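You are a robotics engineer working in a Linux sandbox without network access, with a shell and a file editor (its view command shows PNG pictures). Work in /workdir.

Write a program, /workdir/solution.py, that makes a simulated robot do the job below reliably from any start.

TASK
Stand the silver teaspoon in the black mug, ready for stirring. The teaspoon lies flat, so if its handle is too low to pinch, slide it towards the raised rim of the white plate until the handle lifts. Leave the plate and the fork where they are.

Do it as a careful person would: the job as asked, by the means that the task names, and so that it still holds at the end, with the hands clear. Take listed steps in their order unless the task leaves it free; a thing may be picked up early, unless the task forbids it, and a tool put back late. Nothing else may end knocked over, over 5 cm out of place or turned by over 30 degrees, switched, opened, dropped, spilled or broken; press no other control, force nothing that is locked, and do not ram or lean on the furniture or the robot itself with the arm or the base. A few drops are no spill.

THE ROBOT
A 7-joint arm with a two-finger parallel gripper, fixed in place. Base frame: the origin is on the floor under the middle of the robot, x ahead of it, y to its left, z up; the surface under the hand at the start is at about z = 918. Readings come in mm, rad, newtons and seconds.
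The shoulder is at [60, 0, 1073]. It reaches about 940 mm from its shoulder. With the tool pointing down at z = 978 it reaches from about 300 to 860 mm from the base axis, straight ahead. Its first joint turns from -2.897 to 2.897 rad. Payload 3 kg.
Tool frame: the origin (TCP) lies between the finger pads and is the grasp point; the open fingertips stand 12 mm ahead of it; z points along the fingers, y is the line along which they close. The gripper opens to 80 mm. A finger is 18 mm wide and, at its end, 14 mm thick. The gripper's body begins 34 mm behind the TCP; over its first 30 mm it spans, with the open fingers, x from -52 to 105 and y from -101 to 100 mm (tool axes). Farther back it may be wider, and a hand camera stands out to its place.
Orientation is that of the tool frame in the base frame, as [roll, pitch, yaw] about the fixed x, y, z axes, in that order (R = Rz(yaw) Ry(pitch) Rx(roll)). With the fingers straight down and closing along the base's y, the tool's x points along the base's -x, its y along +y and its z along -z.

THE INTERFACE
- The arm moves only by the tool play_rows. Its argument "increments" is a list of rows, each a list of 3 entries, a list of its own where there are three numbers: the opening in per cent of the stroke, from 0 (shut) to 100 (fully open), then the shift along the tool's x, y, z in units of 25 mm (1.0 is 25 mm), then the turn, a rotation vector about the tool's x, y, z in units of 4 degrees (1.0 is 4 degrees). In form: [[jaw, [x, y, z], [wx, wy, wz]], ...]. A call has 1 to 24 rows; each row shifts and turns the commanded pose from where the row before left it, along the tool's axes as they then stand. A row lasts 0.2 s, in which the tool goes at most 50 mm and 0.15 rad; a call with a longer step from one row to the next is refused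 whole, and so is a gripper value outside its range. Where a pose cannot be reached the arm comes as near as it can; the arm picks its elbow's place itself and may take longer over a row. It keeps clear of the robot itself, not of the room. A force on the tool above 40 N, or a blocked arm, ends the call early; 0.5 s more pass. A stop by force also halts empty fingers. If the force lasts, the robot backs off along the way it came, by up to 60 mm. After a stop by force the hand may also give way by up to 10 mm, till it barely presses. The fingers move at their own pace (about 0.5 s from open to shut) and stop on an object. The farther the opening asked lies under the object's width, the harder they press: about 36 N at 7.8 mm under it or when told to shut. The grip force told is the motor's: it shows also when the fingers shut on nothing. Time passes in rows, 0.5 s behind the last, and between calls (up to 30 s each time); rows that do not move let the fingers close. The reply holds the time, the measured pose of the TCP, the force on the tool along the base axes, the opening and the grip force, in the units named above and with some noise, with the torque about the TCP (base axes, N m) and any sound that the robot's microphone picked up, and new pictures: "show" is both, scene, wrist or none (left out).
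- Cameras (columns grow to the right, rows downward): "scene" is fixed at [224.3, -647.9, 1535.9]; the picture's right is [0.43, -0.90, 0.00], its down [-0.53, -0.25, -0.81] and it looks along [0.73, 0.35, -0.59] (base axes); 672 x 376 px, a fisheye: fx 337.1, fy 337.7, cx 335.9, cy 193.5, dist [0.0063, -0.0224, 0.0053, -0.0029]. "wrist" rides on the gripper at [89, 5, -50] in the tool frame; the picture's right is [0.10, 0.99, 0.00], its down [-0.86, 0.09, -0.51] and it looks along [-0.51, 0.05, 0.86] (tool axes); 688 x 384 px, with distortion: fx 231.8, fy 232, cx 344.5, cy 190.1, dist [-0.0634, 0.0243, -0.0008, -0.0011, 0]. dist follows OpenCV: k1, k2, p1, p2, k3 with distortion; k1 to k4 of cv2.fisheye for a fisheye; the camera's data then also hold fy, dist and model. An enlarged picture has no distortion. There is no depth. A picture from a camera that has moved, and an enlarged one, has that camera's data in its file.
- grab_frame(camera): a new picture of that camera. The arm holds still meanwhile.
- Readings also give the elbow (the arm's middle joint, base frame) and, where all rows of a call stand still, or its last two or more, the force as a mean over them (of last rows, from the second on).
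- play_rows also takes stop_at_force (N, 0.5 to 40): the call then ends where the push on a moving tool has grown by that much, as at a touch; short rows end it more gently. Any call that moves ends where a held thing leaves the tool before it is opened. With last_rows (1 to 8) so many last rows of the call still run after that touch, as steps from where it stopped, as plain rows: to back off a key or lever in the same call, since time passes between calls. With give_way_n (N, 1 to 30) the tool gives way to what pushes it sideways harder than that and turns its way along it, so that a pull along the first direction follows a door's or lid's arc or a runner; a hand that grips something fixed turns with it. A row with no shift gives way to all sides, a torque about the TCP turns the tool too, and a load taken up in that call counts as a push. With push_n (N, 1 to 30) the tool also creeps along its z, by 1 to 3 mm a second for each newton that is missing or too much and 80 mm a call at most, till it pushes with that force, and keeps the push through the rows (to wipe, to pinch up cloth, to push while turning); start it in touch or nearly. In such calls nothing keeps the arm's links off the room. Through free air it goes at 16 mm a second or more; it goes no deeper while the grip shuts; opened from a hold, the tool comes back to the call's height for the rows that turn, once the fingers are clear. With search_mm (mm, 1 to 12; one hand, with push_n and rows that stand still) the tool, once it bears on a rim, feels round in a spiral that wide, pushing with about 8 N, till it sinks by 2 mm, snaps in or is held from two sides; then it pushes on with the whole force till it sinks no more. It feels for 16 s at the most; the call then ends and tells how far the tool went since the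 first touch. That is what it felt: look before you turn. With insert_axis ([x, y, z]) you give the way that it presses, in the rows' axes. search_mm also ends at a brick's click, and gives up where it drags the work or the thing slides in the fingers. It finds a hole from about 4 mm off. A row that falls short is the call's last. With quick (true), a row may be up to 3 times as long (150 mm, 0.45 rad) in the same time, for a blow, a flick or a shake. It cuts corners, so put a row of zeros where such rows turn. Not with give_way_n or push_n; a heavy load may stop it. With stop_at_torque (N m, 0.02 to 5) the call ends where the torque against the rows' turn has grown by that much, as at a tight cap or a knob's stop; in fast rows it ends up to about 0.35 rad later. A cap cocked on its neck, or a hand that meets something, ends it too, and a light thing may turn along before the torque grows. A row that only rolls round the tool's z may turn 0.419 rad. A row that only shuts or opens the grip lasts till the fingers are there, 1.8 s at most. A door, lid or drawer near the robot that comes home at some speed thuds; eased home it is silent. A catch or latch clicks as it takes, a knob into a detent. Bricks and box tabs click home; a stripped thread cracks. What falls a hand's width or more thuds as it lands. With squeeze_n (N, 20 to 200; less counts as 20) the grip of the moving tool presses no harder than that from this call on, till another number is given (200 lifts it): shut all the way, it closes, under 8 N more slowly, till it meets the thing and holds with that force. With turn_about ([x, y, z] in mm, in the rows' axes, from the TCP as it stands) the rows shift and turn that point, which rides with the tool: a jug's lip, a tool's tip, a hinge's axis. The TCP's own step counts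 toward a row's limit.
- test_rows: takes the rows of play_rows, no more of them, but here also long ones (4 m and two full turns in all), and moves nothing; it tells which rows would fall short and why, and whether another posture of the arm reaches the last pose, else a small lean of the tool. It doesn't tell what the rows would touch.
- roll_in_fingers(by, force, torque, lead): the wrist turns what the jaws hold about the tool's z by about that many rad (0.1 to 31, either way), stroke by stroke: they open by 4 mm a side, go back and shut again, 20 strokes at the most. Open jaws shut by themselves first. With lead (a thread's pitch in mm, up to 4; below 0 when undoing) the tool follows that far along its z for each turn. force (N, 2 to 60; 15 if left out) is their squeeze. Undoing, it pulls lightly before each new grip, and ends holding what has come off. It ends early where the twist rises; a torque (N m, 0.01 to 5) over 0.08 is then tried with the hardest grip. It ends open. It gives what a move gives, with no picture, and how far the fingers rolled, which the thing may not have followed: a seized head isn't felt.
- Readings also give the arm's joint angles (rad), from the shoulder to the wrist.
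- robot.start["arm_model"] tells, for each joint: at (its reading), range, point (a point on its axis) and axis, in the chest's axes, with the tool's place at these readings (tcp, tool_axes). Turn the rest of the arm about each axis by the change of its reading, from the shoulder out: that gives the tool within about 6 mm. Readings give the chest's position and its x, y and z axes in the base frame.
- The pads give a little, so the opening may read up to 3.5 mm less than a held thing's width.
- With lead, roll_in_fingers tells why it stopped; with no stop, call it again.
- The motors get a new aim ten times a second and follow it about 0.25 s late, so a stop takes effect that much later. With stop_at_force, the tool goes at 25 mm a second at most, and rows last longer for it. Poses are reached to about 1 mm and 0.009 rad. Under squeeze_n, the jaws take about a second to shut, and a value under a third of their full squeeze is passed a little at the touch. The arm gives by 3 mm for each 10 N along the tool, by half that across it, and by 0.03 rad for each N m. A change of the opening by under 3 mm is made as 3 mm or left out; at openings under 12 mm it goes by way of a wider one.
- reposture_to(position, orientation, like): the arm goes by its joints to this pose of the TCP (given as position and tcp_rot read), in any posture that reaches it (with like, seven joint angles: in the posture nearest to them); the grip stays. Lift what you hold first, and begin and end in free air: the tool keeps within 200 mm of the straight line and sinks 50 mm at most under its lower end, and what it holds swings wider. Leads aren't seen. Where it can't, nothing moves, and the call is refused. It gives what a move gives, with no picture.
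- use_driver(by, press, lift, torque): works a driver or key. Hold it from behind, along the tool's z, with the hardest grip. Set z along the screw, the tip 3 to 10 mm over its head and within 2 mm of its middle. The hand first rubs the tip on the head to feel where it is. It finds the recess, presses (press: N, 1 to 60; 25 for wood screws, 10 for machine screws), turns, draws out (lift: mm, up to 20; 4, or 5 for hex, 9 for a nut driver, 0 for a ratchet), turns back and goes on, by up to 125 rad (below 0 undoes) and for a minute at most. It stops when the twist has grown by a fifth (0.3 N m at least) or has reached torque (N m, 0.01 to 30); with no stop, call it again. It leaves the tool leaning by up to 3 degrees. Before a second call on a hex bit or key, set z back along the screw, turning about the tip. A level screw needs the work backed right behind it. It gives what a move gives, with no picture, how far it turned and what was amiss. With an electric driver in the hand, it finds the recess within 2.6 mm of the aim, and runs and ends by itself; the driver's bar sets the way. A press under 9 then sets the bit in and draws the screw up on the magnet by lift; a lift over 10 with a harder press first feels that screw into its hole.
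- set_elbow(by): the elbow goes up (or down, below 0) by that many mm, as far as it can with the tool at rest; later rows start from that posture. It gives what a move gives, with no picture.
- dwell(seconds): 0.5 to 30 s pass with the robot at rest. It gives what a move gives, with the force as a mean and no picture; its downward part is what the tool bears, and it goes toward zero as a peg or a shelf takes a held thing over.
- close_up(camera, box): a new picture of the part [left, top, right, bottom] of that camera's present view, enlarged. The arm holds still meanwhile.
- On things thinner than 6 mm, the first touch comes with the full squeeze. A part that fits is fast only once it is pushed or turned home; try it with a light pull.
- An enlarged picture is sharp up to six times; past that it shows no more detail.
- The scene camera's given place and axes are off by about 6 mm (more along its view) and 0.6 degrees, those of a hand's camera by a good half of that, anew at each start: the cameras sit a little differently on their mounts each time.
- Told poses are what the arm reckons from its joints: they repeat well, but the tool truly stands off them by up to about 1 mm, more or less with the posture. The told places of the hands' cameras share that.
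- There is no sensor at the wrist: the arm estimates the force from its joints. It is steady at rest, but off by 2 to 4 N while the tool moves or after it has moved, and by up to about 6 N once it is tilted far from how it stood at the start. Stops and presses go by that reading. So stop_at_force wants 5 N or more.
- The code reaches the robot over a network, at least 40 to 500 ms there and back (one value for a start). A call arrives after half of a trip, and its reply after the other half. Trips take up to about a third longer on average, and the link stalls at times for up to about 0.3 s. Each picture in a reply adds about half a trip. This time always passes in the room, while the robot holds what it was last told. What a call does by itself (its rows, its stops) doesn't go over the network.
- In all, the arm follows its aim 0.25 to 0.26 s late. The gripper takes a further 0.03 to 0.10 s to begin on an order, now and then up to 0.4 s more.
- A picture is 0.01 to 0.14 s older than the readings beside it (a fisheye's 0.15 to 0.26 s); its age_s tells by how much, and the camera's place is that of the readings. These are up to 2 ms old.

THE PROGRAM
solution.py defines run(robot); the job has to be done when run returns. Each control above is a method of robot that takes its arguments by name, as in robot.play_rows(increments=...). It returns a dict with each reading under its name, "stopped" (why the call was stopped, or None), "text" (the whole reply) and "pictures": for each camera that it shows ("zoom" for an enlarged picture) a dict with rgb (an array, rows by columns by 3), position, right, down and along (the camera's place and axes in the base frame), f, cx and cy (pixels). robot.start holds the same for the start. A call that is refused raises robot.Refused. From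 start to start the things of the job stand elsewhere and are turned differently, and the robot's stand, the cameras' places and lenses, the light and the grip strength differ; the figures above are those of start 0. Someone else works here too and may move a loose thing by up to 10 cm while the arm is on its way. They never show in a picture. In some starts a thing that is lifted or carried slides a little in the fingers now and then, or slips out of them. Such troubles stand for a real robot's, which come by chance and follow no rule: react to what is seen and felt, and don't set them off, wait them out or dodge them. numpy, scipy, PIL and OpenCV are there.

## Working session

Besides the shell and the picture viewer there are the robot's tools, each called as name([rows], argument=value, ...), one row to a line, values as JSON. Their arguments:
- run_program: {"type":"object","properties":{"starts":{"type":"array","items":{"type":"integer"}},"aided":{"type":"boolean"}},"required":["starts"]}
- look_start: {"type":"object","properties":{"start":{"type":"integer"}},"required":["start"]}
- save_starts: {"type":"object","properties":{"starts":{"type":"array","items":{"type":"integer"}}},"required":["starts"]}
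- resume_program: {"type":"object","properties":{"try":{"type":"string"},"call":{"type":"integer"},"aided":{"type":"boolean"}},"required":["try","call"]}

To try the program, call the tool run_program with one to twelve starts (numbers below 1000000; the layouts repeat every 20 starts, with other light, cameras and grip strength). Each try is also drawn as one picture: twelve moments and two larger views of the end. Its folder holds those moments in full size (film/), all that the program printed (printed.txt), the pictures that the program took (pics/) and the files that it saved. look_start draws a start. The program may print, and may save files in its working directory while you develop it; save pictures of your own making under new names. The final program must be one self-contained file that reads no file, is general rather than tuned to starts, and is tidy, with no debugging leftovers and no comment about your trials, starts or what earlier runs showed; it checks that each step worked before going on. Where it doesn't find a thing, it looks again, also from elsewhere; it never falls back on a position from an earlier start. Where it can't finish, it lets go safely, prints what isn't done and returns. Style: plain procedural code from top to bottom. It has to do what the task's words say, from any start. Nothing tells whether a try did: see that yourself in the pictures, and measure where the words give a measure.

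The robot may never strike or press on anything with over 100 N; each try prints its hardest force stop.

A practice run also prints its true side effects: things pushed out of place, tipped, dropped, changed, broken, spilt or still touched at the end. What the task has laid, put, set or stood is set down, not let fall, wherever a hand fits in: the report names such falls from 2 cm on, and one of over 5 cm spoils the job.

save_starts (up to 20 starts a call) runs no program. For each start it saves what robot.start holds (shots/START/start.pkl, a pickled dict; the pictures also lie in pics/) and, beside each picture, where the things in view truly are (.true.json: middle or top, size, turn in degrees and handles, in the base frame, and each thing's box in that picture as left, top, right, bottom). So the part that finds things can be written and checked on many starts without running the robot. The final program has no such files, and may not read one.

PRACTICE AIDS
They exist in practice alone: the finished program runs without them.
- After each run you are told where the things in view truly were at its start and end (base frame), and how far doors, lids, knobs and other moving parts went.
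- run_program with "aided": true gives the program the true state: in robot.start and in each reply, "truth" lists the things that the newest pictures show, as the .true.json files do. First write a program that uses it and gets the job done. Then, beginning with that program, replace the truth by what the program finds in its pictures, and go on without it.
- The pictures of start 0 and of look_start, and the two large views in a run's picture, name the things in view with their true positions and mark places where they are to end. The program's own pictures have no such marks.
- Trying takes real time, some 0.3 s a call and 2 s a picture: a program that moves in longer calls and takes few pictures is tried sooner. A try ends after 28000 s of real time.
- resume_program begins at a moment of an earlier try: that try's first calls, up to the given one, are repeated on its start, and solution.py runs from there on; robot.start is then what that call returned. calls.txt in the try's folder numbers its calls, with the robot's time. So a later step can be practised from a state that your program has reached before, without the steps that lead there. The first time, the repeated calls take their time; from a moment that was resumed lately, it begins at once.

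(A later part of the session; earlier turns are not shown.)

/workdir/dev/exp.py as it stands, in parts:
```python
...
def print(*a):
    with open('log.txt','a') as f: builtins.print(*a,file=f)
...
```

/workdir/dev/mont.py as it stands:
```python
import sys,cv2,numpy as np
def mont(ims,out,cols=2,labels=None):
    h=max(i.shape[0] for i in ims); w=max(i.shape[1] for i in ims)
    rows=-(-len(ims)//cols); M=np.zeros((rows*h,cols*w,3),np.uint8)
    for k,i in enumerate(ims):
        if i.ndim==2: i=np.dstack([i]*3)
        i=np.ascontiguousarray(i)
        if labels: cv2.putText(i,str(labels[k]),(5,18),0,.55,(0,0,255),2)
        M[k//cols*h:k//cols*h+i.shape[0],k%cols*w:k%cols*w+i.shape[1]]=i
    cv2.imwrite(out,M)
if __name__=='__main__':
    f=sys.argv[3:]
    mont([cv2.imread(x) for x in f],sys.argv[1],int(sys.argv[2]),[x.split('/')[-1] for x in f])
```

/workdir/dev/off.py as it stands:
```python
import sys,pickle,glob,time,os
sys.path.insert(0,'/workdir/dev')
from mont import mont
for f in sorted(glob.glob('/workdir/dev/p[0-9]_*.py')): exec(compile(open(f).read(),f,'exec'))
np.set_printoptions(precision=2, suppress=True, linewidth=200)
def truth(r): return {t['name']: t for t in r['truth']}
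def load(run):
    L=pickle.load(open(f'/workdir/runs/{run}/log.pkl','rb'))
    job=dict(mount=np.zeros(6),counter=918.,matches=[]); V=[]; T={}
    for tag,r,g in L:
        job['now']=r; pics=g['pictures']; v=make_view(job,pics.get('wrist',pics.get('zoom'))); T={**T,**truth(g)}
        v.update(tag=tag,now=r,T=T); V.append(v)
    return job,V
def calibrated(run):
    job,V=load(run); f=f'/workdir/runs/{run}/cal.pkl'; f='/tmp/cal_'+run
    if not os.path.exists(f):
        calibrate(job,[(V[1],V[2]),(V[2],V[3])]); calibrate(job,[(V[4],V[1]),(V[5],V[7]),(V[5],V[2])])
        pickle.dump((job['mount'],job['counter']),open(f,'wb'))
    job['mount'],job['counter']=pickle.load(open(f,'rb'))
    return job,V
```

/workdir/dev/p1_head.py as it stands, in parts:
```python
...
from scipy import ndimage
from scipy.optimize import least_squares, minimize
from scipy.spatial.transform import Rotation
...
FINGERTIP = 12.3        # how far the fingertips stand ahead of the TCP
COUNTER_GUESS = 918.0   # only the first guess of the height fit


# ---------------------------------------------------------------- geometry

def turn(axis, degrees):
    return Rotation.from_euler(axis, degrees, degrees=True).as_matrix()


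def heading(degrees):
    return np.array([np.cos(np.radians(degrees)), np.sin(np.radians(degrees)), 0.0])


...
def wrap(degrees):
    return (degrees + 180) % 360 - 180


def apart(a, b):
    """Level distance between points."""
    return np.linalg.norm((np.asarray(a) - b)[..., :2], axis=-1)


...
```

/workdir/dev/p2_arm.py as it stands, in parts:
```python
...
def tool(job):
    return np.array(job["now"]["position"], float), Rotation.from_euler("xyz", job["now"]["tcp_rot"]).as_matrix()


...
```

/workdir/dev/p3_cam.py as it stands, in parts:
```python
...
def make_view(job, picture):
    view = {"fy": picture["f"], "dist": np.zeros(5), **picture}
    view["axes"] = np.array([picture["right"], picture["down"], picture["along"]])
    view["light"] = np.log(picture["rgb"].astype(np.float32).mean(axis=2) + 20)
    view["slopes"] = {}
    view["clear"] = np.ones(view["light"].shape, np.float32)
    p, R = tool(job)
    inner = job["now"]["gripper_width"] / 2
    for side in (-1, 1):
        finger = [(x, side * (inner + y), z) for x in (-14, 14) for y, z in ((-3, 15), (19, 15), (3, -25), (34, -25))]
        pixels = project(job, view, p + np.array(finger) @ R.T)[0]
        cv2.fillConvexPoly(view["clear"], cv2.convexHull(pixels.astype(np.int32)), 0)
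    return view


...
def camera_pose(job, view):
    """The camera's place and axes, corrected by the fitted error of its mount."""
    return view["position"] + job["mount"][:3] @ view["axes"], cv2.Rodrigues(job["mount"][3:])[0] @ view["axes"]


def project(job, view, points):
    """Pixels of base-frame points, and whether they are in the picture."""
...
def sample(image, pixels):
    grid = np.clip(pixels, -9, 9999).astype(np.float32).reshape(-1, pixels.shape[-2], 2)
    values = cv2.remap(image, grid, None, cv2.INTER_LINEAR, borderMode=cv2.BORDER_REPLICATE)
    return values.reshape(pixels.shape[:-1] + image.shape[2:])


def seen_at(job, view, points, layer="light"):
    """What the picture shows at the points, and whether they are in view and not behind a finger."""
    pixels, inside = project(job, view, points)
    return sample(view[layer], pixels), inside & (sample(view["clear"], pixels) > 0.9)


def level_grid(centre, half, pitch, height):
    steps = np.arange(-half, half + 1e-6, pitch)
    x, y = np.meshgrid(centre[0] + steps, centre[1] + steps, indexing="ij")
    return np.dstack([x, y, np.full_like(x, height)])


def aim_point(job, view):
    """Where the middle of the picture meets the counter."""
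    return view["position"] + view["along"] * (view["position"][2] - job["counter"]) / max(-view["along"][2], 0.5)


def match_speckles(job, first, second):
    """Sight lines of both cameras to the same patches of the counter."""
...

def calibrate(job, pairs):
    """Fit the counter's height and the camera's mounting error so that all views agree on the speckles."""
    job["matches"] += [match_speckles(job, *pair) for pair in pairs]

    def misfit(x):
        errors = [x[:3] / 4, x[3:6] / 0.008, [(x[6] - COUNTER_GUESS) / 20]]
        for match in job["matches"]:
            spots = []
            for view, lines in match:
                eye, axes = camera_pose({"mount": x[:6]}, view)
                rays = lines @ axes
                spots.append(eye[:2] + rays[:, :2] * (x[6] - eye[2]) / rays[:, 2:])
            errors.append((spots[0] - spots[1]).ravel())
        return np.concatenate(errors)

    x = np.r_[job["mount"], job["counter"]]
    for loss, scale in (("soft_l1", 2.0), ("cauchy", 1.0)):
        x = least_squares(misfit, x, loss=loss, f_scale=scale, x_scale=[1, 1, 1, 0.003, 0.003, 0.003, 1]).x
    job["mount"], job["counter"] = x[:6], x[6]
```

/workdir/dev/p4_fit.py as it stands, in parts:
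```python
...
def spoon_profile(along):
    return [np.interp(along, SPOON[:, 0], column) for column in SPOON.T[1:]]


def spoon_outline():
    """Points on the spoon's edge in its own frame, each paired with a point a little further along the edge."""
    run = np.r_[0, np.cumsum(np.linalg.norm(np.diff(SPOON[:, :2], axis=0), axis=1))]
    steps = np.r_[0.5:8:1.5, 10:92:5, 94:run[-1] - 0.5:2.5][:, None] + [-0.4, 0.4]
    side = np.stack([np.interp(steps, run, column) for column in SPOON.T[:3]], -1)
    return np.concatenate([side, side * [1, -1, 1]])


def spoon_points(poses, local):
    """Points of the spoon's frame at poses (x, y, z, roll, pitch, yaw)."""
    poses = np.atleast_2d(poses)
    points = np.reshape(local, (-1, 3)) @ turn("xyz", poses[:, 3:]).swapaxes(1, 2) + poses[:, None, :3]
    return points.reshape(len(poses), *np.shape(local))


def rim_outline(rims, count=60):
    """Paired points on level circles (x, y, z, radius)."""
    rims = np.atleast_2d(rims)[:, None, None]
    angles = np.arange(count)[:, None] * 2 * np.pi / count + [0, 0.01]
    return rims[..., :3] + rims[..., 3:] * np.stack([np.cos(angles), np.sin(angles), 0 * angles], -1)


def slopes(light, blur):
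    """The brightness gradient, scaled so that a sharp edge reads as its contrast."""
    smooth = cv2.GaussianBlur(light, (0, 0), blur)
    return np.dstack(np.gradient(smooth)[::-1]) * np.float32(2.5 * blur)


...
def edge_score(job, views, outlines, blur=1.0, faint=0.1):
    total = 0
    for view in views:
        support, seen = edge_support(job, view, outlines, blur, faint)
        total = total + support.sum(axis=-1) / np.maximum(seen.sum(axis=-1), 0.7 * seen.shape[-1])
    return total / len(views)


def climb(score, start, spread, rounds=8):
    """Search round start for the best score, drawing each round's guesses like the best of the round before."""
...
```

```bash
cd /workdir; python - <<'E'
import re
s=open('dev/p3_cam.py').read()
s=s.replace('''def calibrate(job, pairs):
    """Fit the counter's height and the camera's mounting error so that all views agree on the speckles."""
    job["matches"] += [match_speckles(job, *pair) for pair in pairs]
''','''def calibrate(job, view):
    """Fit the counter's height and the camera's mounting error so that all views agree on the speckles."""
    job["matches"] += [match_speckles(job, view, earlier) for earlier in job["views"]]
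    job["views"].append(view)
''').replace('''            for view, lines in match:
                eye, axes = camera_pose({"mount": x[:6]}, view)''','''            for source, lines in match:
                eye, axes = camera_pose({"mount": x[:6]}, source)''')
s=s.replace('''    view["slopes"] = {}
''','''    view["black"] = np.clip((np.float32(np.percentile(view["light"], 85)) - view["light"] - 0.6) / 0.6, 0, 1)
    view["slopes"] = {}
''')
open('dev/p3_cam.py','w').write(s)
s=open('dev/off.py').read()
s=s.replace("matches=[])","matches=[],views=[])").replace("calibrate(job,[(V[1],V[2]),(V[2],V[3])]); calibrate(job,[(V[4],V[1]),(V[5],V[7]),(V[5],V[2])])","for k in (1,2,3,4,5,7): calibrate(job,V[k])")
s+='''
RUNS=[r.split('/')[-1] for r in sorted(glob.glob('/workdir/runs/01[12]_*'))]
def tmug(T): return np.array(T['mug']['centre'])-18.5*heading(T['mug']['yaw'])
'''
open('dev/off.py','w').write(s)
s=open('dev/p1_head.py').read()
s=s.replace('''COUNTER_GUESS = 918.0   # only the first guess of the height fit
''','''COUNTER_GUESS = 918.0   # only the first guess of the height fit
PLATE_RADIUS, PLATE_HEIGHT, PLATE_FLOOR = 99.0, 20.5, 6.0
MUG_RADIUS, MUG_FOOT_RADIUS, MUG_HEIGHT, MUG_FLOOR = 39.5, 35.5, 95.0, 6.0
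''').replace("least_squares, minimize","least_squares")
open('dev/p1_head.py','w').write(s)
E
rm -f /tmp/cal_*
cat > dev/p5_find.py <<'E'


# ---------------------------------------------------------------- plate and mug

def ring_points(job, things, radius, angle, height):
    """Points round upright things (x, y, size), which stand on the counter; angle in rad."""
    x, y, size = things.T[:, :, None]
    return np.stack(np.broadcast_arrays(x + size * radius * np.cos(angle), y + size * radius * np.sin(angle),
                                        job["counter"] + size * height), -1)


def rim_outline(job, things, radius, height):
    angle = np.linspace(0, 2 * np.pi, 40, endpoint=False)
    return np.stack([ring_points(job, things, radius, angle + ahead, height) for ahead in (0, 0.01)], 2)


def plate_score(job, view, plates, blur):
    """A round edge about a bright middle that has no speckles."""
    inside = ring_points(job, plates, np.tile([35, 55, 75], 8), np.linspace(0, 6, 24), PLATE_FLOOR)
    rough = np.abs(np.diff(seen_at(job, view, inside)[0], axis=1))
    plain = np.clip(1.3 - np.median(rough, axis=1) / 0.1, 0, 1) * (1 - seen_at(job, view, inside, "black")[0].mean(axis=1))
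    return plain * edge_score(job, [view], rim_outline(job, plates, PLATE_RADIUS, PLATE_HEIGHT), blur, 0.05)


def mug_score(job, view, mugs, blur):
    """A black wall with a mug's outline, with lighter things beside it, before it and in its opening."""
    to_eye = view["position"][:2] - mugs[:, :2]
    facing = np.arctan2(to_eye[:, 1:], to_eye[:, :1])
    half = np.arccos(np.minimum(1.1 * MUG_RADIUS / np.linalg.norm(to_eye, axis=1, keepdims=True), 1))

    def wall(around, up, out=0.0):
        radius = MUG_FOOT_RADIUS + (MUG_RADIUS - MUG_FOOT_RADIUS) * up + out
        return ring_points(job, mugs, radius, facing + half * around, MUG_HEIGHT * up)

    def black(points):
        value, seen = seen_at(job, view, points, "black")
        return np.where(seen, value, 0.5).mean(axis=1)

    front, up = np.linspace(-0.6, 0.6, 5), np.linspace(0.15, 0.85, 5)
    beside = [wall(-1, up, 9), wall(1, up, 9), wall(front, 0, 18), wall(front, 1, -1.4 * MUG_RADIUS)]
    shade = black(wall(np.tile(front, 5), np.repeat(up, 5))) - np.mean([black(points) for points in beside], axis=0)
    edges = [np.stack([wall(side, up), wall(side, up + 0.01)], 2) for side in (-1, 1)]
    edges += [np.stack([wall(front, 0.01), wall(front + 0.01, 0.01)], 2)]
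    rim = rim_outline(job, mugs, MUG_RADIUS - 1, MUG_HEIGHT - 0.5)
    return (shade + edge_score(job, [view], np.concatenate(edges, 1), blur, 0.4) + edge_score(job, [view], rim, blur, 0.2)) / 3


def find_upright(job, view, score, near, reach):
    """The best score within reach of near, and the thing (x, y, size) that has it."""
    places = level_grid(near, reach, 8, job["counter"] + 40)
    places = places[project(job, view, places)[1] & (apart(places, np.zeros(3)) < 1000)]
    if len(places) == 0:
        return 0.0, None
    places[:, 2] = 1
    rough = np.concatenate([score(job, view, part, 2.0) for part in np.array_split(places, len(places) // 4000 + 1)])
    thing = climb(lambda things: score(job, view, things, 1.0) - 5 * (things[:, 2] - 1) ** 2,
                  places[rough.argmax()], np.array([4, 4, 0.02]), rounds=5)
    return score(job, view, thing[None], 1.0)[0], thing
E
python - <<'E'
s=open('/workdir/dev/p4_fit.py').read()
a=s.index('def rim_outline'); b=s.index('def slopes')
open('/workdir/dev/p4_fit.py','w').write(s[:a]+s[b:])
E
cat > dev/t.py <<'E'
from off import *
for run in RUNS[int(sys.argv[1])::2]:
    job,V=load(run); T=V[5]['T']; pl=np.array(T['side plate']['centre']); m=tmug(T)
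    for k in (1,2,3): calibrate(job,V[k])
    for name,f,t in (('P',plate_score,pl),('M',mug_score,m)):
        out=[]; t0=time.time()
        for k in (0,1,2,3,4):
            s,x=find_upright(job,V[k],f,aim_point(job,V[k]),600)
            vis=seen_at(job,V[k],t[None])[1][0]
            out.append(f"{'v' if vis else '-'} {s:.2f} {apart(x,t):4.0f} {x[2]:.2f} |")
        print(run[-7:],name,*out,round(time.time()-t0,1))
E
(OMP_NUM_THREADS=1 python dev/t.py 0 > /tmp/a & OMP_NUM_THREADS=1 python dev/t.py 1 > /tmp/b; wait); cat /tmp/a /tmp/b | sort -k2,2 -s
```

```text
_start0 M v 0.69    6 1.00 | v 0.61    6 1.00 | v 0.69    7 1.00 | - 0.34  881 0.99 | v 0.63    5 1.01 | 1.2
start19 M - 0.24  581 0.99 | - 0.37    6 0.97 | v 0.70    4 1.00 | v 0.58    6 1.00 | v 0.70    6 1.00 | 1.0
_start8 M v 0.65   10 1.00 | v 0.67   10 0.99 | v 0.50    9 1.00 | - 0.26  783 1.03 | v 0.67   14 1.01 | 1.1
start14 M v 0.65   10 0.98 | v 0.63   10 0.98 | v 0.66   10 1.00 | - 0.21 1283 0.98 | v 0.63   12 1.00 | 1.0
start22 M v 0.67    3 0.98 | v 0.64    4 0.99 | v 0.67    4 0.98 | - 0.41  749 0.96 | v 0.61    5 0.99 | 1.0
start24 M - 0.24 1157 1.01 | - 0.30  883 0.99 | - 0.27 1153 1.00 | - 0.25  594 0.99 | v 0.67    6 0.99 | 0.9
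start26 M v 0.68    2 0.99 | v 0.68    2 0.98 | - 0.35  569 0.98 | - 0.33  784 1.04 | v 0.69    2 0.98 | 1.0
start31 M v 0.66    3 0.99 | v 0.66    2 1.00 | v 0.51    3 0.98 | - 0.23 1383 1.01 | v 0.69    2 1.00 | 1.1
start36 M v 0.64   16 1.00 | v 0.69   20 1.00 | v 0.68   20 1.01 | - 0.43  715 0.96 | v 0.68   16 1.00 | 1.0
start17 M v 0.61   12 0.99 | - 0.36  607 0.97 | v 0.33  751 1.03 | - 0.41  945 0.97 | v 0.63   15 1.01 | 1.1
_start7 M v 0.64    3 0.99 | v 0.62    2 1.01 | v 0.63    3 1.00 | - 0.33  597 1.04 | v 0.62    5 1.02 | 1.1
_start9 M v 0.49    4 0.98 | v 0.64    3 0.99 | v 0.61    5 0.99 | - 0.34  563 1.03 | v 0.63    4 0.98 | 1.1
start21 M v 0.45    5 0.95 | - 0.33  899 1.00 | v 0.68    4 0.97 | v 0.72    3 1.00 | v 0.68    1 0.98 | 1.0
start23 M v 0.62    1 0.97 | - 0.26  617 0.98 | - 0.31 1074 1.02 | - 0.34  652 1.04 | v 0.65    1 0.98 | 1.0
start25 M v 0.60    9 0.98 | v 0.67   11 0.98 | v 0.68   10 0.98 | - 0.34  701 0.98 | v 0.68   14 1.00 | 1.0
start30 M v 0.57    2 0.97 | v 0.46    1 0.97 | v 0.65    2 0.99 | v 0.61    3 0.98 | v 0.69    3 1.00 | 1.0
start32 M v 0.67    3 0.97 | v 0.69    2 0.99 | v 0.65    4 0.97 | - 0.34  677 0.98 | v 0.68    5 0.99 | 0.8
start38 M v 0.68    6 0.99 | v 0.68    7 1.01 | - 0.19  929 1.00 | - 0.26  920 0.98 | v 0.66    7 1.00 | 0.9
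_start0 P v 0.71    3 1.00 | v 0.76    4 1.01 | v 0.79    4 1.01 | - 0.26  865 1.05 | - 0.26  344 1.02 | 0.8
start19 P v 0.68    7 1.00 | v 0.74    5 1.01 | - 0.26  824 1.02 | - 0.32 1446 0.98 | - 0.34  456 0.99 | 0.7
_start8 P v 0.52    7 1.01 | v 0.52    7 1.00 | v 0.61    7 1.01 | v 0.61    5 1.00 | v 0.50   10 1.03 | 0.7
start14 P v 0.62    7 1.00 | v 0.57    8 1.00 | v 0.58    8 1.01 | v 0.57    8 1.01 | v 0.45    9 1.02 | 0.7
start22 P v 0.62    3 1.00 | v 0.51    2 1.00 | v 0.68    3 1.01 | v 0.50   11 1.02 | - 0.31  251 0.97 | 0.7
start24 P v 0.62    4 1.00 | v 0.71    5 1.00 | v 0.67    4 1.00 | v 0.47    1 0.99 | - 0.35  662 1.01 | 0.6
start26 P v 0.54    4 0.99 | v 0.40    4 0.99 | v 0.60    4 1.00 | v 0.58    5 0.99 | - 0.31  429 0.99 | 0.7
start31 P v 0.67    5 0.99 | v 0.70    6 1.00 | v 0.71    4 0.99 | v 0.76    5 1.00 | - 0.28  368 1.01 | 0.8
start36 P v 0.68   14 1.00 | v 0.63   14 1.00 | v 0.72   16 1.00 | v 0.66   16 1.00 | - 0.37  359 0.98 | 0.7
start17 P v 0.35   24 1.01 | v 0.72   11 1.01 | v 0.66   14 1.00 | v 0.28  978 1.03 | - 0.31  353 0.98 | 0.8
_start7 P v 0.65    5 0.99 | v 0.63    3 1.01 | v 0.73    2 1.01 | v 0.79    3 1.00 | v 0.69    4 1.01 | 0.8
_start9 P v 0.53    6 1.00 | v 0.56    5 1.00 | v 0.54    6 1.00 | v 0.68    5 1.01 | v 0.69    4 0.99 | 0.7
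start21 P v 0.68    2 1.00 | v 0.65    2 1.00 | v 0.67    2 1.00 | v 0.41   14 1.01 | - 0.29  379 1.00 | 0.7
start23 P v 0.76    2 1.00 | v 0.75    1 1.00 | v 0.77    2 1.00 | - 0.25  556 0.96 | v 0.55    6 0.99 | 0.7
start25 P v 0.46    9 1.01 | v 0.63    9 1.00 | v 0.68    9 1.01 | v 0.69    9 1.01 | v 0.55   11 1.01 | 0.7
start30 P v 0.53    4 1.00 | v 0.51    3 1.00 | v 0.50    2 0.98 | - 0.35 1353 0.99 | v 0.53    5 0.99 | 0.7
start32 P v 0.62    2 1.00 | v 0.48    4 1.01 | v 0.65    2 1.00 | v 0.59    2 1.00 | v 0.51    3 1.01 | 0.6
start38 P - 0.61    8 1.01 | - 0.41   16 1.04 | v 0.73    7 1.00 | v 0.67    7 1.00 | v 0.51    2 1.02 | 0.7
```

```bash
cd /workdir; cat > dev/p6_spoon.py <<'E'


# ---------------------------------------------------------------- spoon

def spoon_template(yaw, pitch):
    """Weights for a top view: positive on the handle and the bowl, negative round them and beyond the ends."""
    x, y, _ = np.moveaxis(level_grid((0, 0), 100, pitch, 0) @ turn("z", yaw), -1, 0)
    body = (np.abs(x) < 70) & (np.abs(y) < spoon_profile(x)[0] + 0.5)
    away = ndimage.distance_transform_edt(~body) * pitch
    band = (away > 4) & (away < 12)
    parts = [(0.5, body & (x < 22)), (0.5, body & (x >= 22)), (-0.5, band & (x < 22)), (-0.5, band & (x >= 22)),
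             (-0.4, (np.abs(x + 88) < 10) & (np.abs(y) < 6)), (-0.4, (np.abs(x - 88) < 10) & (np.abs(y) < 10))]
    return sum(weight * part / part.sum() for weight, part in parts).astype(np.float32)


def glimpse_spoon(job, view, near, reach):
    """The best match of a lying spoon's shape among the dark, slender things: its score and its pose."""
    pitch = 2.0
    grid = level_grid(near, reach + 100, pitch, job["counter"] + 14)
    light, seen = seen_at(job, view, grid)
    slender = cv2.morphologyEx(light, cv2.MORPH_BLACKHAT, cv2.getStructuringElement(cv2.MORPH_ELLIPSE, (21, 21)))
    dark = np.clip((slender - 0.15) / 0.25, 0, 1) * seen
    matches = []
    for yaw in range(-180, 180, 4):
        fit = cv2.filter2D(dark, -1, spoon_template(yaw, pitch), borderType=cv2.BORDER_CONSTANT)
        x, y, z = grid[np.unravel_index(fit.argmax(), fit.shape)]
        matches.append((fit.max(), np.array([x, y, z - 8, 0, 0, yaw])))
    return max(matches, key=lambda match: match[0])


def fit_lying_spoon(job, views, guess):
    """The best score and pose of the spoon's outline near the guess, with either face up."""
    outline = spoon_outline()
    fits = []
    for start in (guess, guess + [0, 0, 6, 0, 8, 0], guess + [0, 0, 10, 180, -5, 0], guess + [0, 0, 19, 180, 5, 0]):
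        pose = climb(lambda poses: edge_score(job, views, spoon_points(poses, outline[::2]), 2.5),
                     start, np.array([4, 4, 4, 5, 3, 2]), rounds=6)
        pose = climb(lambda poses: edge_score(job, views, spoon_points(poses, outline), 1.2),
                     pose, np.array([1, 1, 1, 3, 1, 0.5]), rounds=6)
        fits.append((edge_score(job, views, spoon_points(pose, outline), 1.2)[0], pose))
    return max(fits, key=lambda fit: fit[0])


def fit_held_spoon(job, view):
    """The best score for the spoon between the pads, and its tip and its handle's end in the tool frame."""
    p, R = tool(job)
    outline = spoon_outline()

    def in_tool(grips, local):
        """A grip is the pinched place on the spoon, a shift towards one finger, and roll, pitch and yaw."""
        poses = np.c_[np.zeros((len(grips), 2)), grips[:, 1:]]
        poses[:, :3] -= turn("xyz", poses[:, 3:])[:, :, 0] * grips[:, :1] + turn("xyz", poses[:, 3:])[:, :, 2] * 1.5
        return spoon_points(poses, local) @ turn("x", 90).T

    def score(grips, blur=1.2):
        return edge_score(job, [view], p + in_tool(grips, outline) @ R.T, blur)

    fits = []
    for roll in (90, -90):
        grips = np.array([(place, 0, roll, 0, swing) for place in range(-68, -15, 4) for swing in range(20, 150, 2)])
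        grip = climb(score, grips[score(grips, 2.5).argmax()], np.array([3, 0.5, 6, 1.5, 2]))
        fits.append((score(grip[None])[0], in_tool(grip[None], [(70, 0, 8), (-70, 0, 2)])[0], grip))
    return max(fits, key=lambda fit: fit[0])


def fit_standing_spoon(job, views, mug):
    """The best score, in the worse view, for a handle that leans on the mug's rim and stands out of it."""
    outline = spoon_outline()
    handle = outline[outline[:, 0, 0] < -15] + [22, 0, -6]

    def score(stands):
        """A stand is the bearing and radius of the place at the rim, its height over the rim, roll, lean and skew."""
        around, radius, rise, roll, lean, skew = stands.T
        poses = np.c_[ring_points(job, mug[None], radius, np.radians(around), MUG_HEIGHT + rise)[0],
                      roll, 90 - lean, around + 180 + skew]
        plausible = (np.abs(radius - 33) < 8) & (np.abs(rise) < 10) & (np.abs(lean - 20) < 20) & (np.abs(skew) < 60)
        return plausible * np.min([edge_score(job, [view], spoon_points(poses, handle)) for view in views], axis=0)

    stands = np.array([(around, 34, 0, roll, lean, skew) for around in range(0, 360, 4) for roll in (0, 180)
                       for lean in (12, 22, 32) for skew in (-25, 0, 25)])
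    stand = climb(score, stands[score(stands).argmax()], np.array([4, 2, 3, 20, 4, 12]))
    return score(stand[None])[0], stand
E
cat > dev/t.py <<'E'
from off import *
for run in RUNS[int(sys.argv[1])::2]:
    job,V=calibrated(run); T=V[5]['T']; z=T['side plate']['foot_top_z'][0]
    out=[]
    for k in (0,1,2,3,5,7,10,12):
        t0=time.time(); t=V[max(k,5)]['T']['teaspoon']
        s,x=glimpse_spoon(job,V[k],aim_point(job,V[k]),400 if k<5 else 150)
        out.append(f"{s:.2f} {apart(x,t['centre']):3.0f} {wrap(x[5]-t['yaw']):3.0f}|")
    print(run[-7:],'G',*out,round(time.time()-t0,1))
    for k in (5,10):
        t0=time.time(); t=V[k]['T']['teaspoon']
        s,x=glimpse_spoon(job,V[k],aim_point(job,V[k]),150)
        for vs in ([V[k],V[k+2]],[V[k+1],V[k+3]]):
            s,y=fit_lying_spoon(job,vs,x); print(run[-7:],f'F{k}{"wz"[vs[0] is V[k+1]]}',f'{s:.2f}',(y-[*t['centre'][:2],z,0,0,t['yaw']]).round(1),round(time.time()-t0,1))
E
(OMP_NUM_THREADS=1 python dev/t.py 0 > /tmp/a & OMP_NUM_THREADS=1 python dev/t.py 1 > /tmp/b; wait); cat /tmp/a /tmp/b | sort -k2,2 -s
```

```text
Traceback (most recent call last):
  File "/workdir/dev/t.py", line 8, in <module>
    out.append(f"{s:.2f} {apart(x,t['centre']):3.0f} {wrap(x[5]-t['yaw']):3.0f}|")
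                          ~~~~~^^^^^^^^^^^^^^^
  File "/workdir/dev/p1_head.py", line 40, in apart
    return np.linalg.norm((np.asarray(a) - b)[..., :2], axis=-1)
                           ~~~~~~~~~~~~~~^~~
ValueError: operands could not be broadcast together with shapes (6,) (3,) 
Traceback (most recent call last):
  File "/workdir/dev/t.py", line 8, in <module>
    out.append(f"{s:.2f} {apart(x,t['centre']):3.0f} {wrap(x[5]-t['yaw']):3.0f}|")
                          ~~~~~^^^^^^^^^^^^^^^
  File "/workdir/dev/p1_head.py", line 40, in apart
    return np.linalg.norm((np.asarray(a) - b)[..., :2], axis=-1)
                           ~~~~~~~~~~~~~~^~~
ValueError: operands could not be broadcast together with shapes (6,) (3,) 
```

```bash
cd /workdir; sed -i 's/return np.linalg.norm((np.asarray(a) - b)\[..., :2\], axis=-1)/return np.linalg.norm(np.asarray(a)[..., :2] - np.asarray(b)[..., :2], axis=-1)/' dev/p1_head.py
(OMP_NUM_THREADS=1 python dev/t.py 0 > /tmp/a & OMP_NUM_THREADS=1 python dev/t.py 1 > /tmp/b; wait); cat /tmp/a /tmp/b | sort -k2,2 -s
```

```text
_start0 F10w 0.58 [-0.5  0.7 12.2 -0.2  7.3  0.5] 0.7
start19 F10w 0.60 [ 0.5 -0.2 12.3 -1.1  8.2  0.1] 0.6
_start8 F10w 0.59 [ 0.8  0.1 12.7  2.4  7.2 -0.2] 0.6
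start14 F10w 0.61 [ 0.1  0.7 12.8  3.1  7.5  0.2] 0.6
start22 F10w 0.57 [-0.5  0.  11.3  2.4  5.9 -0.1] 0.6
start24 F10w 0.58 [-0.1 -0.7 11.3 -1.5  7.9 -0.1] 0.6
start26 F10w 0.59 [-1.   0.9 10.8  0.1  7.  -0. ] 0.6
start31 F10w 0.64 [-0.4 -1.7 14.6 -1.   7.5  0.4] 0.6
start36 F10w 0.51 [-0.1  1.7 14.5  4.9  8.1  0.2] 0.6
start17 F10w 0.60 [-0.2  1.1 15.6  3.2  7.9 -0.2] 0.7
_start7 F10w 0.57 [-0.4  0.9 12.4  3.6  6.4 -0. ] 0.6
_start9 F10w 0.55 [ 0.1  0.6 13.   0.7  7.3 -0.6] 0.6
start21 F10w 0.55 [-0.7  0.2 13.5  1.3  7.2 -0.5] 0.6
start23 F10w 0.58 [-0.8 -0.4 12.6  0.8  8.   0.2] 0.6
start25 F10w 0.58 [-0.  -0.2 12.1  1.6  8.2 -0.3] 0.6
start30 F10w 0.59 [-0.1  1.3 12.3  2.   7.1  0. ] 0.6
start32 F10w 0.75 [-0.2  0.3 12.2 -1.3  8.  -0.2] 0.6
start38 F10w 0.60 [-0.5  0.9 11.5  5.   7.8  0.7] 0.7
_start0 F10z 0.58 [ 0.5  0.3 13.  -3.1  8.6  0.4] 1.0
start19 F10z 0.62 [ 0.7 -0.  12.6 -0.8  8.6  0. ] 0.9
_start8 F10z 0.55 [ 1.8 -0.6 12.1 -1.4  7.6 -0.4] 1.0
start14 F10z 0.57 [-0.1  0.6 13.1 -0.   8.4 -0.1] 1.0
start22 F10z 0.61 [-0.2  0.  11.3 -1.3  7.2 -0.5] 1.0
start24 F10z 0.57 [ 0.1 -0.8 11.8 -2.4  8.4 -0.3] 0.9
start26 F10z 0.57 [-0.2  0.7 10.8 -1.3  8.2  0.4] 0.9
start31 F10z 0.66 [-0.2 -1.6 15.1 -3.6  8.3  0. ] 1.0
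start36 F10z 0.52 [ 0.2  1.1 14.1 -0.4  8.4  0. ] 0.9
start17 F10z 0.58 [ 0.6  0.9 14.9  1.5  8.  -0. ] 1.0
_start7 F10z 0.59 [-0.4  0.  13.1 -0.5  8.2 -0. ] 1.0
_start9 F10z 0.53 [-0.2  0.3 13.8 -1.7  7.9 -0.3] 0.9
start21 F10z 0.57 [-0.3  0.6 13.5  1.   8.1 -0.6] 0.9
start23 F10z 0.55 [-1.2 -1.2 13.5 -3.8  8.6  0. ] 1.0
start25 F10z 0.54 [ 0.2 -0.2 11.3  0.5  7.8 -0.1] 0.9
start30 F10z 0.57 [ 0.4  1.6 12.6  3.4  8.2 -0.3] 0.9
start32 F10z 0.73 [ 0.2 -0.3 13.3 -4.6  8.8 -0.2] 0.9
start38 F10z 0.59 [ 0.2  0.8 10.9  3.1  8.5  0.6] 1.0
_start0 F5w 0.60 [ 0.3 -0.2  5.8  0.5  0.  -0.2] 0.7
start19 F5w 0.59 [ 1.  -1.6  5.6 -1.3  0.3  0.1] 0.6
_start8 F5w 0.60 [ 1.9  0.3  6.3 -1.4 -0.3 -0.2] 0.7
start14 F5w 0.60 [ 1.   0.6  6.9 -0.4 -0.1  0.2] 0.6
start22 F5w 0.59 [ 0.5 -0.4  6.2 -2.1 -0.4  0.5] 0.6
start24 F5w 0.59 [ 1.3 -0.2  5.4 -0.2  0.4  0. ] 0.6
start26 F5w 0.59 [-0.5  0.4  4.6  1.2 -0.6  0.3] 0.6
start31 F5w 0.62 [ 0.6 -1.2  8.1 -2.3 -0.5 -0.1] 0.6
start36 F5w 0.51 [-0.2  1.7  7.1  2.7 -0.1  0.3] 0.6
start17 F5w 0.58 [ 0.8  0.7  7.8  1.2 -0.1  0.3] 0.7
_start7 F5w 0.57 [ 0.6 -0.3  6.7 -2.  -0.9  0.1] 0.6
_start9 F5w 0.55 [ 0.6 -0.4  6.7  1.4 -0.5  0.8] 0.6
start21 F5w 0.54 [ 1.   0.6  6.7 -0.9 -0.4  0. ] 0.6
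start23 F5w 0.49 [ -1.8  -2.4  18.9 183.5  -6.9   0.2] 0.6
start25 F5w 0.57 [ 0.4 -0.7  5.3 -1.4 -0.5 -0.3] 0.6
start30 F5w 0.56 [ 1.8  1.   4.   0.6 -0.1  0.8] 0.6
start32 F5w 0.75 [ 0.6  0.1  6.5 -0.6  0.4  0.2] 0.6
start38 F5w 0.58 [ 0.5  0.9  4.9 -0.9 -0.5  0.3] 0.7
_start0 F5z 0.58 [ 1.   0.1  5.4  1.2 -0.3  0. ] 1.0
start19 F5z 0.58 [ 0.6 -1.2  6.5 -2.   0.8 -0.1] 0.9
_start8 F5z 0.58 [ 1.4  0.1  6.7 -1.8  0.6 -0.3] 1.0
start14 F5z 0.56 [ 0.8  0.7  7.5 -2.   0.4  0. ] 1.0
start22 F5z 0.59 [ 0.2 -0.3  6.3 -3.2 -0.3  0.5] 1.0
start24 F5z 0.59 [ 1.  -0.6  6.3 -3.4  0.5 -0.6] 0.9
start26 F5z 0.57 [ 0.5  0.4  4.9 -0.7  0.8  0.2] 0.9
start31 F5z 0.64 [ 0.6 -1.   8.6 -2.4  0.1 -0.1] 0.9
start36 F5z 0.52 [ 0.   1.2  8.  -2.1  0.6  0. ] 1.0
start17 F5z 0.57 [ 1.2  0.8  8.7 -1.4 -0.1  0.2] 1.0
_start7 F5z 0.59 [ 0.3 -0.4  7.2 -3.2  0.2 -0. ] 1.0
_start9 F5z 0.59 [ 1.1 -0.5  7.2 -1.   1.1  0.4] 0.9
start21 F5z 0.58 [ 1.1  0.2  7.1 -2.9  0.5 -0.1] 0.9
start23 F5z 0.56 [-0.7 -1.   6.3 -1.4  0.5  0.5] 1.0
start25 F5z 0.56 [ 0.7 -0.5  5.8 -2.5  0.6 -0.3] 0.9
start30 F5z 0.56 [ 0.4  1.1  6.2 -0.2 -0.4  0.1] 0.9
start32 F5z 0.76 [ 0.7  0.3  6.2 -2.2  0.6  0.4] 0.9
start38 F5z 0.59 [ 1.   0.7  4.9 -4.5 -0.2 -0.2] 1.0
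_start0 G 0.72   3   1| 0.80   2   1| 0.66   3   1| 0.68 1083 -111| 0.79   3   1| 0.73   1   1| 0.82   1   2| 0.60   4  -2| 0.3
start19 G 0.86   4  -1| 0.82   3  -1| 0.60 485 -41| 0.56 1165  -5| 0.81   4  -1| 0.78   1   3| 0.70   1   4| 0.79   3   0| 0.3
_start8 G 0.87   2   1| 0.84   3   1| 0.82   1   1| 0.53 930  73| 0.83   2   1| 0.79   1   1| 0.70   1  -1| 0.66   3  -1| 0.3
start14 G 0.68   5   0| 0.73   2   0| 0.77   1   0| 0.70   1   4| 0.83   2   0| 0.74   2   0| 0.72   1   4| 0.69   3   0| 0.3
start22 G 0.74   0   1| 0.86   1   1| 0.72   3   1| 0.71 879 -107| 0.79   1   1| 0.73   1   1| 0.76   3   1| 0.70   2  -3| 0.3
start24 G 0.55 196 -12| 0.71   5   0| 0.81   2   0| 0.85   2   0| 0.82   3   0| 0.75   3   0| 0.77   2   0| 0.70 223   8| 0.3
start26 G 0.85   1  -2| 0.83   2   2| 0.85   3   2| 0.71   5   2| 0.81   2   2| 0.79   0   2| 0.81   1   1| 0.69   3  -3| 0.3
start31 G 0.57 507  55| 0.85   1  -1| 0.86   1  -1| 0.84   4   3| 0.84   2  -1| 0.78   2   3| 0.75   3   4| 0.70   1  -4| 0.3
start36 G 0.77   3   2| 0.68   4  -2| 0.77   1   2| 0.74   2   2| 0.75   3   2| 0.69   2   2| 0.64   1   2| 0.61   4  -2| 0.3
start17 G 0.81   2   0| 0.76   3   0| 0.80   3   4| 0.56 1078 -108| 0.77   4   0| 0.74   2   4| 0.79   1   0| 0.68   3  -4| 0.3
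_start7 G 0.71   3  -5| 0.80   1  -1| 0.82   1   3| 0.77   4   3| 0.78   3  -1| 0.77   1   3| 0.77   1   1| 0.72 244  73| 0.3
_start9 G 0.70   1   0| 0.76   2   0| 0.84   2   0| 0.73 749 -104| 0.82   1   0| 0.78 181  48| 0.72   1   0| 0.78 219  88| 0.3
start21 G 0.75   2   1| 0.71   4   1| 0.85   1   1| 0.68   1   1| 0.79   3   1| 0.75   3   1| 0.62   2   3| 0.68   2  -1| 0.3
start23 G 0.78   2   3| 0.70   3   3| 0.72   5   3| 0.53 1145  71| 0.80   3   3| 0.69   3   3| 0.80   2   0| 0.61   3  -4| 0.3
start25 G 0.80   1  -2| 0.86   2  -2| 0.84   1   2| 0.82   5   2| 0.80   2   2| 0.75   2   2| 0.79   2   0| 0.69   1  -4| 0.3
start30 G 0.83   2   1| 0.81   2  -3| 0.69 410 -51| 0.51 1240 -175| 0.81   5   1| 0.80   1   1| 0.70   1   1| 0.79   3   1| 0.3
start32 G 0.76 337 -39| 0.57 257  53| 0.86   2   1| 0.75   2   5| 0.89   1   1| 0.83   2   1| 0.88   1   1| 0.77   2  -3| 0.3
start38 G 0.69 206 -18| 0.57 330  18| 0.70   1   2| 0.70   3   2| 0.80   3   2| 0.80   0   2| 0.73   2   2| 0.67   2  -2| 0.3
```

```bash
cd /workdir; cat > dev/t.py <<'E'
from off import *
ims=[];lab=[]
outline=spoon_outline(); beyond=np.array([[(x,y,2),(x+.8,y,2)] for x in range(-96,-75,3) for y in (-5,5)],float)
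for run in RUNS:
    job,V=calibrated(run); T=V[5]['T']; z=T['side plate']['foot_top_z'][0]
    for k in (1,2,3,5,7):
      for name in ('fork','teaspoon'):
        c=np.array(T[name]['centre']); v=V[k]
        if not seen_at(job,v,c[None])[1][0]: continue
        s,x=glimpse_spoon(job,v,c,60)
        if s<.5 and name=='fork': continue
        f=lambda g,b: edge_score(job,[v],spoon_points(g,outline),b)
        y=climb(lambda g:f(g,1.2),x,np.array([3,3,0,0,3,2]),rounds=4)
        parts=[edge_score(job,[v],spoon_points(y,o),1.2)[0] for o in (outline,outline[outline[:,0,0]>24],outline[outline[:,0,0]<-66],beyond)]
        print(name,run[-7:],k,f'{s:.2f}',*[f'{p:.2f}' for p in parts],seen_at(job,v,spoon_points(y,[(-95,0,0),(90,0,0)]))[1].all())
        if name=='fork':
            im=sample(v['rgb'],project(job,v,level_grid(c,130,1,z+14))[0])[...,::-1].copy()
            for p in spoon_points(y,outline)[0,::2,0]: cv2.circle(im,(int(p[1]-c[1]+130),int(p[0]-c[0]+130)),0,(0,255,0),-1)
            ims.append(im); lab.append(f'{s:.2f} {parts[0]:.2f} {parts[1]:.2f} {parts[3]:.2f}')
mont(ims[:35],'pics/fk.png',7,lab)
E
python dev/t.py > /tmp/a; grep fork /tmp/a | sort -k5,5nr | head -20; grep teas /tmp/a | sort -k5,5n | head -12; grep teas /tmp/a | sort -k8,8nr | head -5
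```

```text
fork start31 5 0.72 0.62 0.26 0.36 0.32 False
fork start31 3 0.52 0.58 0.44 0.73 -0.04 True
fork _start0 1 0.51 0.57 0.49 0.72 0.05 True
fork start24 3 0.54 0.57 0.47 0.63 -0.08 True
fork start32 3 0.50 0.57 0.45 0.23 0.15 True
fork start21 5 0.71 0.56 0.60 0.54 -0.04 False
fork start26 2 0.53 0.54 0.48 0.11 0.19 True
fork start31 2 0.53 0.54 0.38 0.72 -0.02 True
fork start21 3 0.51 0.53 0.51 0.11 0.00 False
fork start23 1 0.53 0.53 0.41 0.65 -0.15 True
fork start14 5 0.55 0.52 0.30 0.65 -0.11 True
fork start38 5 0.51 0.50 0.45 0.57 0.01 True
fork _start7 5 0.60 0.49 0.43 0.18 -0.01 False
fork _start8 5 0.52 0.46 0.46 0.48 0.58 True
fork start25 5 0.61 0.46 0.37 0.00 0.00 False
fork _start0 5 0.63 0.45 0.43 0.56 0.04 False
fork _start8 1 0.55 0.44 0.35 0.12 0.65 False
fork start25 1 0.62 0.44 0.47 0.00 0.00 False
fork start17 5 0.51 0.42 0.42 0.52 0.00 False
fork _start9 5 0.62 0.41 0.10 0.33 -0.06 False
teaspoon start32 1 0.52 0.28 -0.10 0.19 0.00 False
teaspoon _start9 7 0.73 0.46 0.33 0.55 -0.09 True
teaspoon start21 7 0.76 0.46 0.39 0.47 -0.05 True
teaspoon start36 7 0.69 0.47 0.42 0.52 -0.04 True
teaspoon _start7 7 0.74 0.48 0.33 0.60 -0.05 True
teaspoon start21 1 0.73 0.49 0.49 0.71 -0.16 True
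teaspoon start17 3 0.66 0.51 0.41 0.67 -0.00 True
teaspoon start22 2 0.72 0.51 0.48 0.57 -0.08 True
teaspoon start23 7 0.67 0.51 0.49 0.59 -0.05 True
teaspoon start38 7 0.79 0.51 0.46 0.49 -0.06 True
teaspoon start14 2 0.77 0.52 0.45 0.68 -0.16 True
teaspoon start25 7 0.74 0.52 0.49 0.61 -0.09 True
teaspoon start17 3 0.66 0.51 0.41 0.67 -0.00 True
teaspoon start32 1 0.52 0.28 -0.10 0.19 0.00 False
teaspoon start21 5 0.79 0.63 0.53 0.67 -0.02 True
teaspoon start32 7 0.81 0.70 0.63 0.75 -0.02 True
teaspoon _start8 5 0.83 0.61 0.51 0.69 -0.03 True
```

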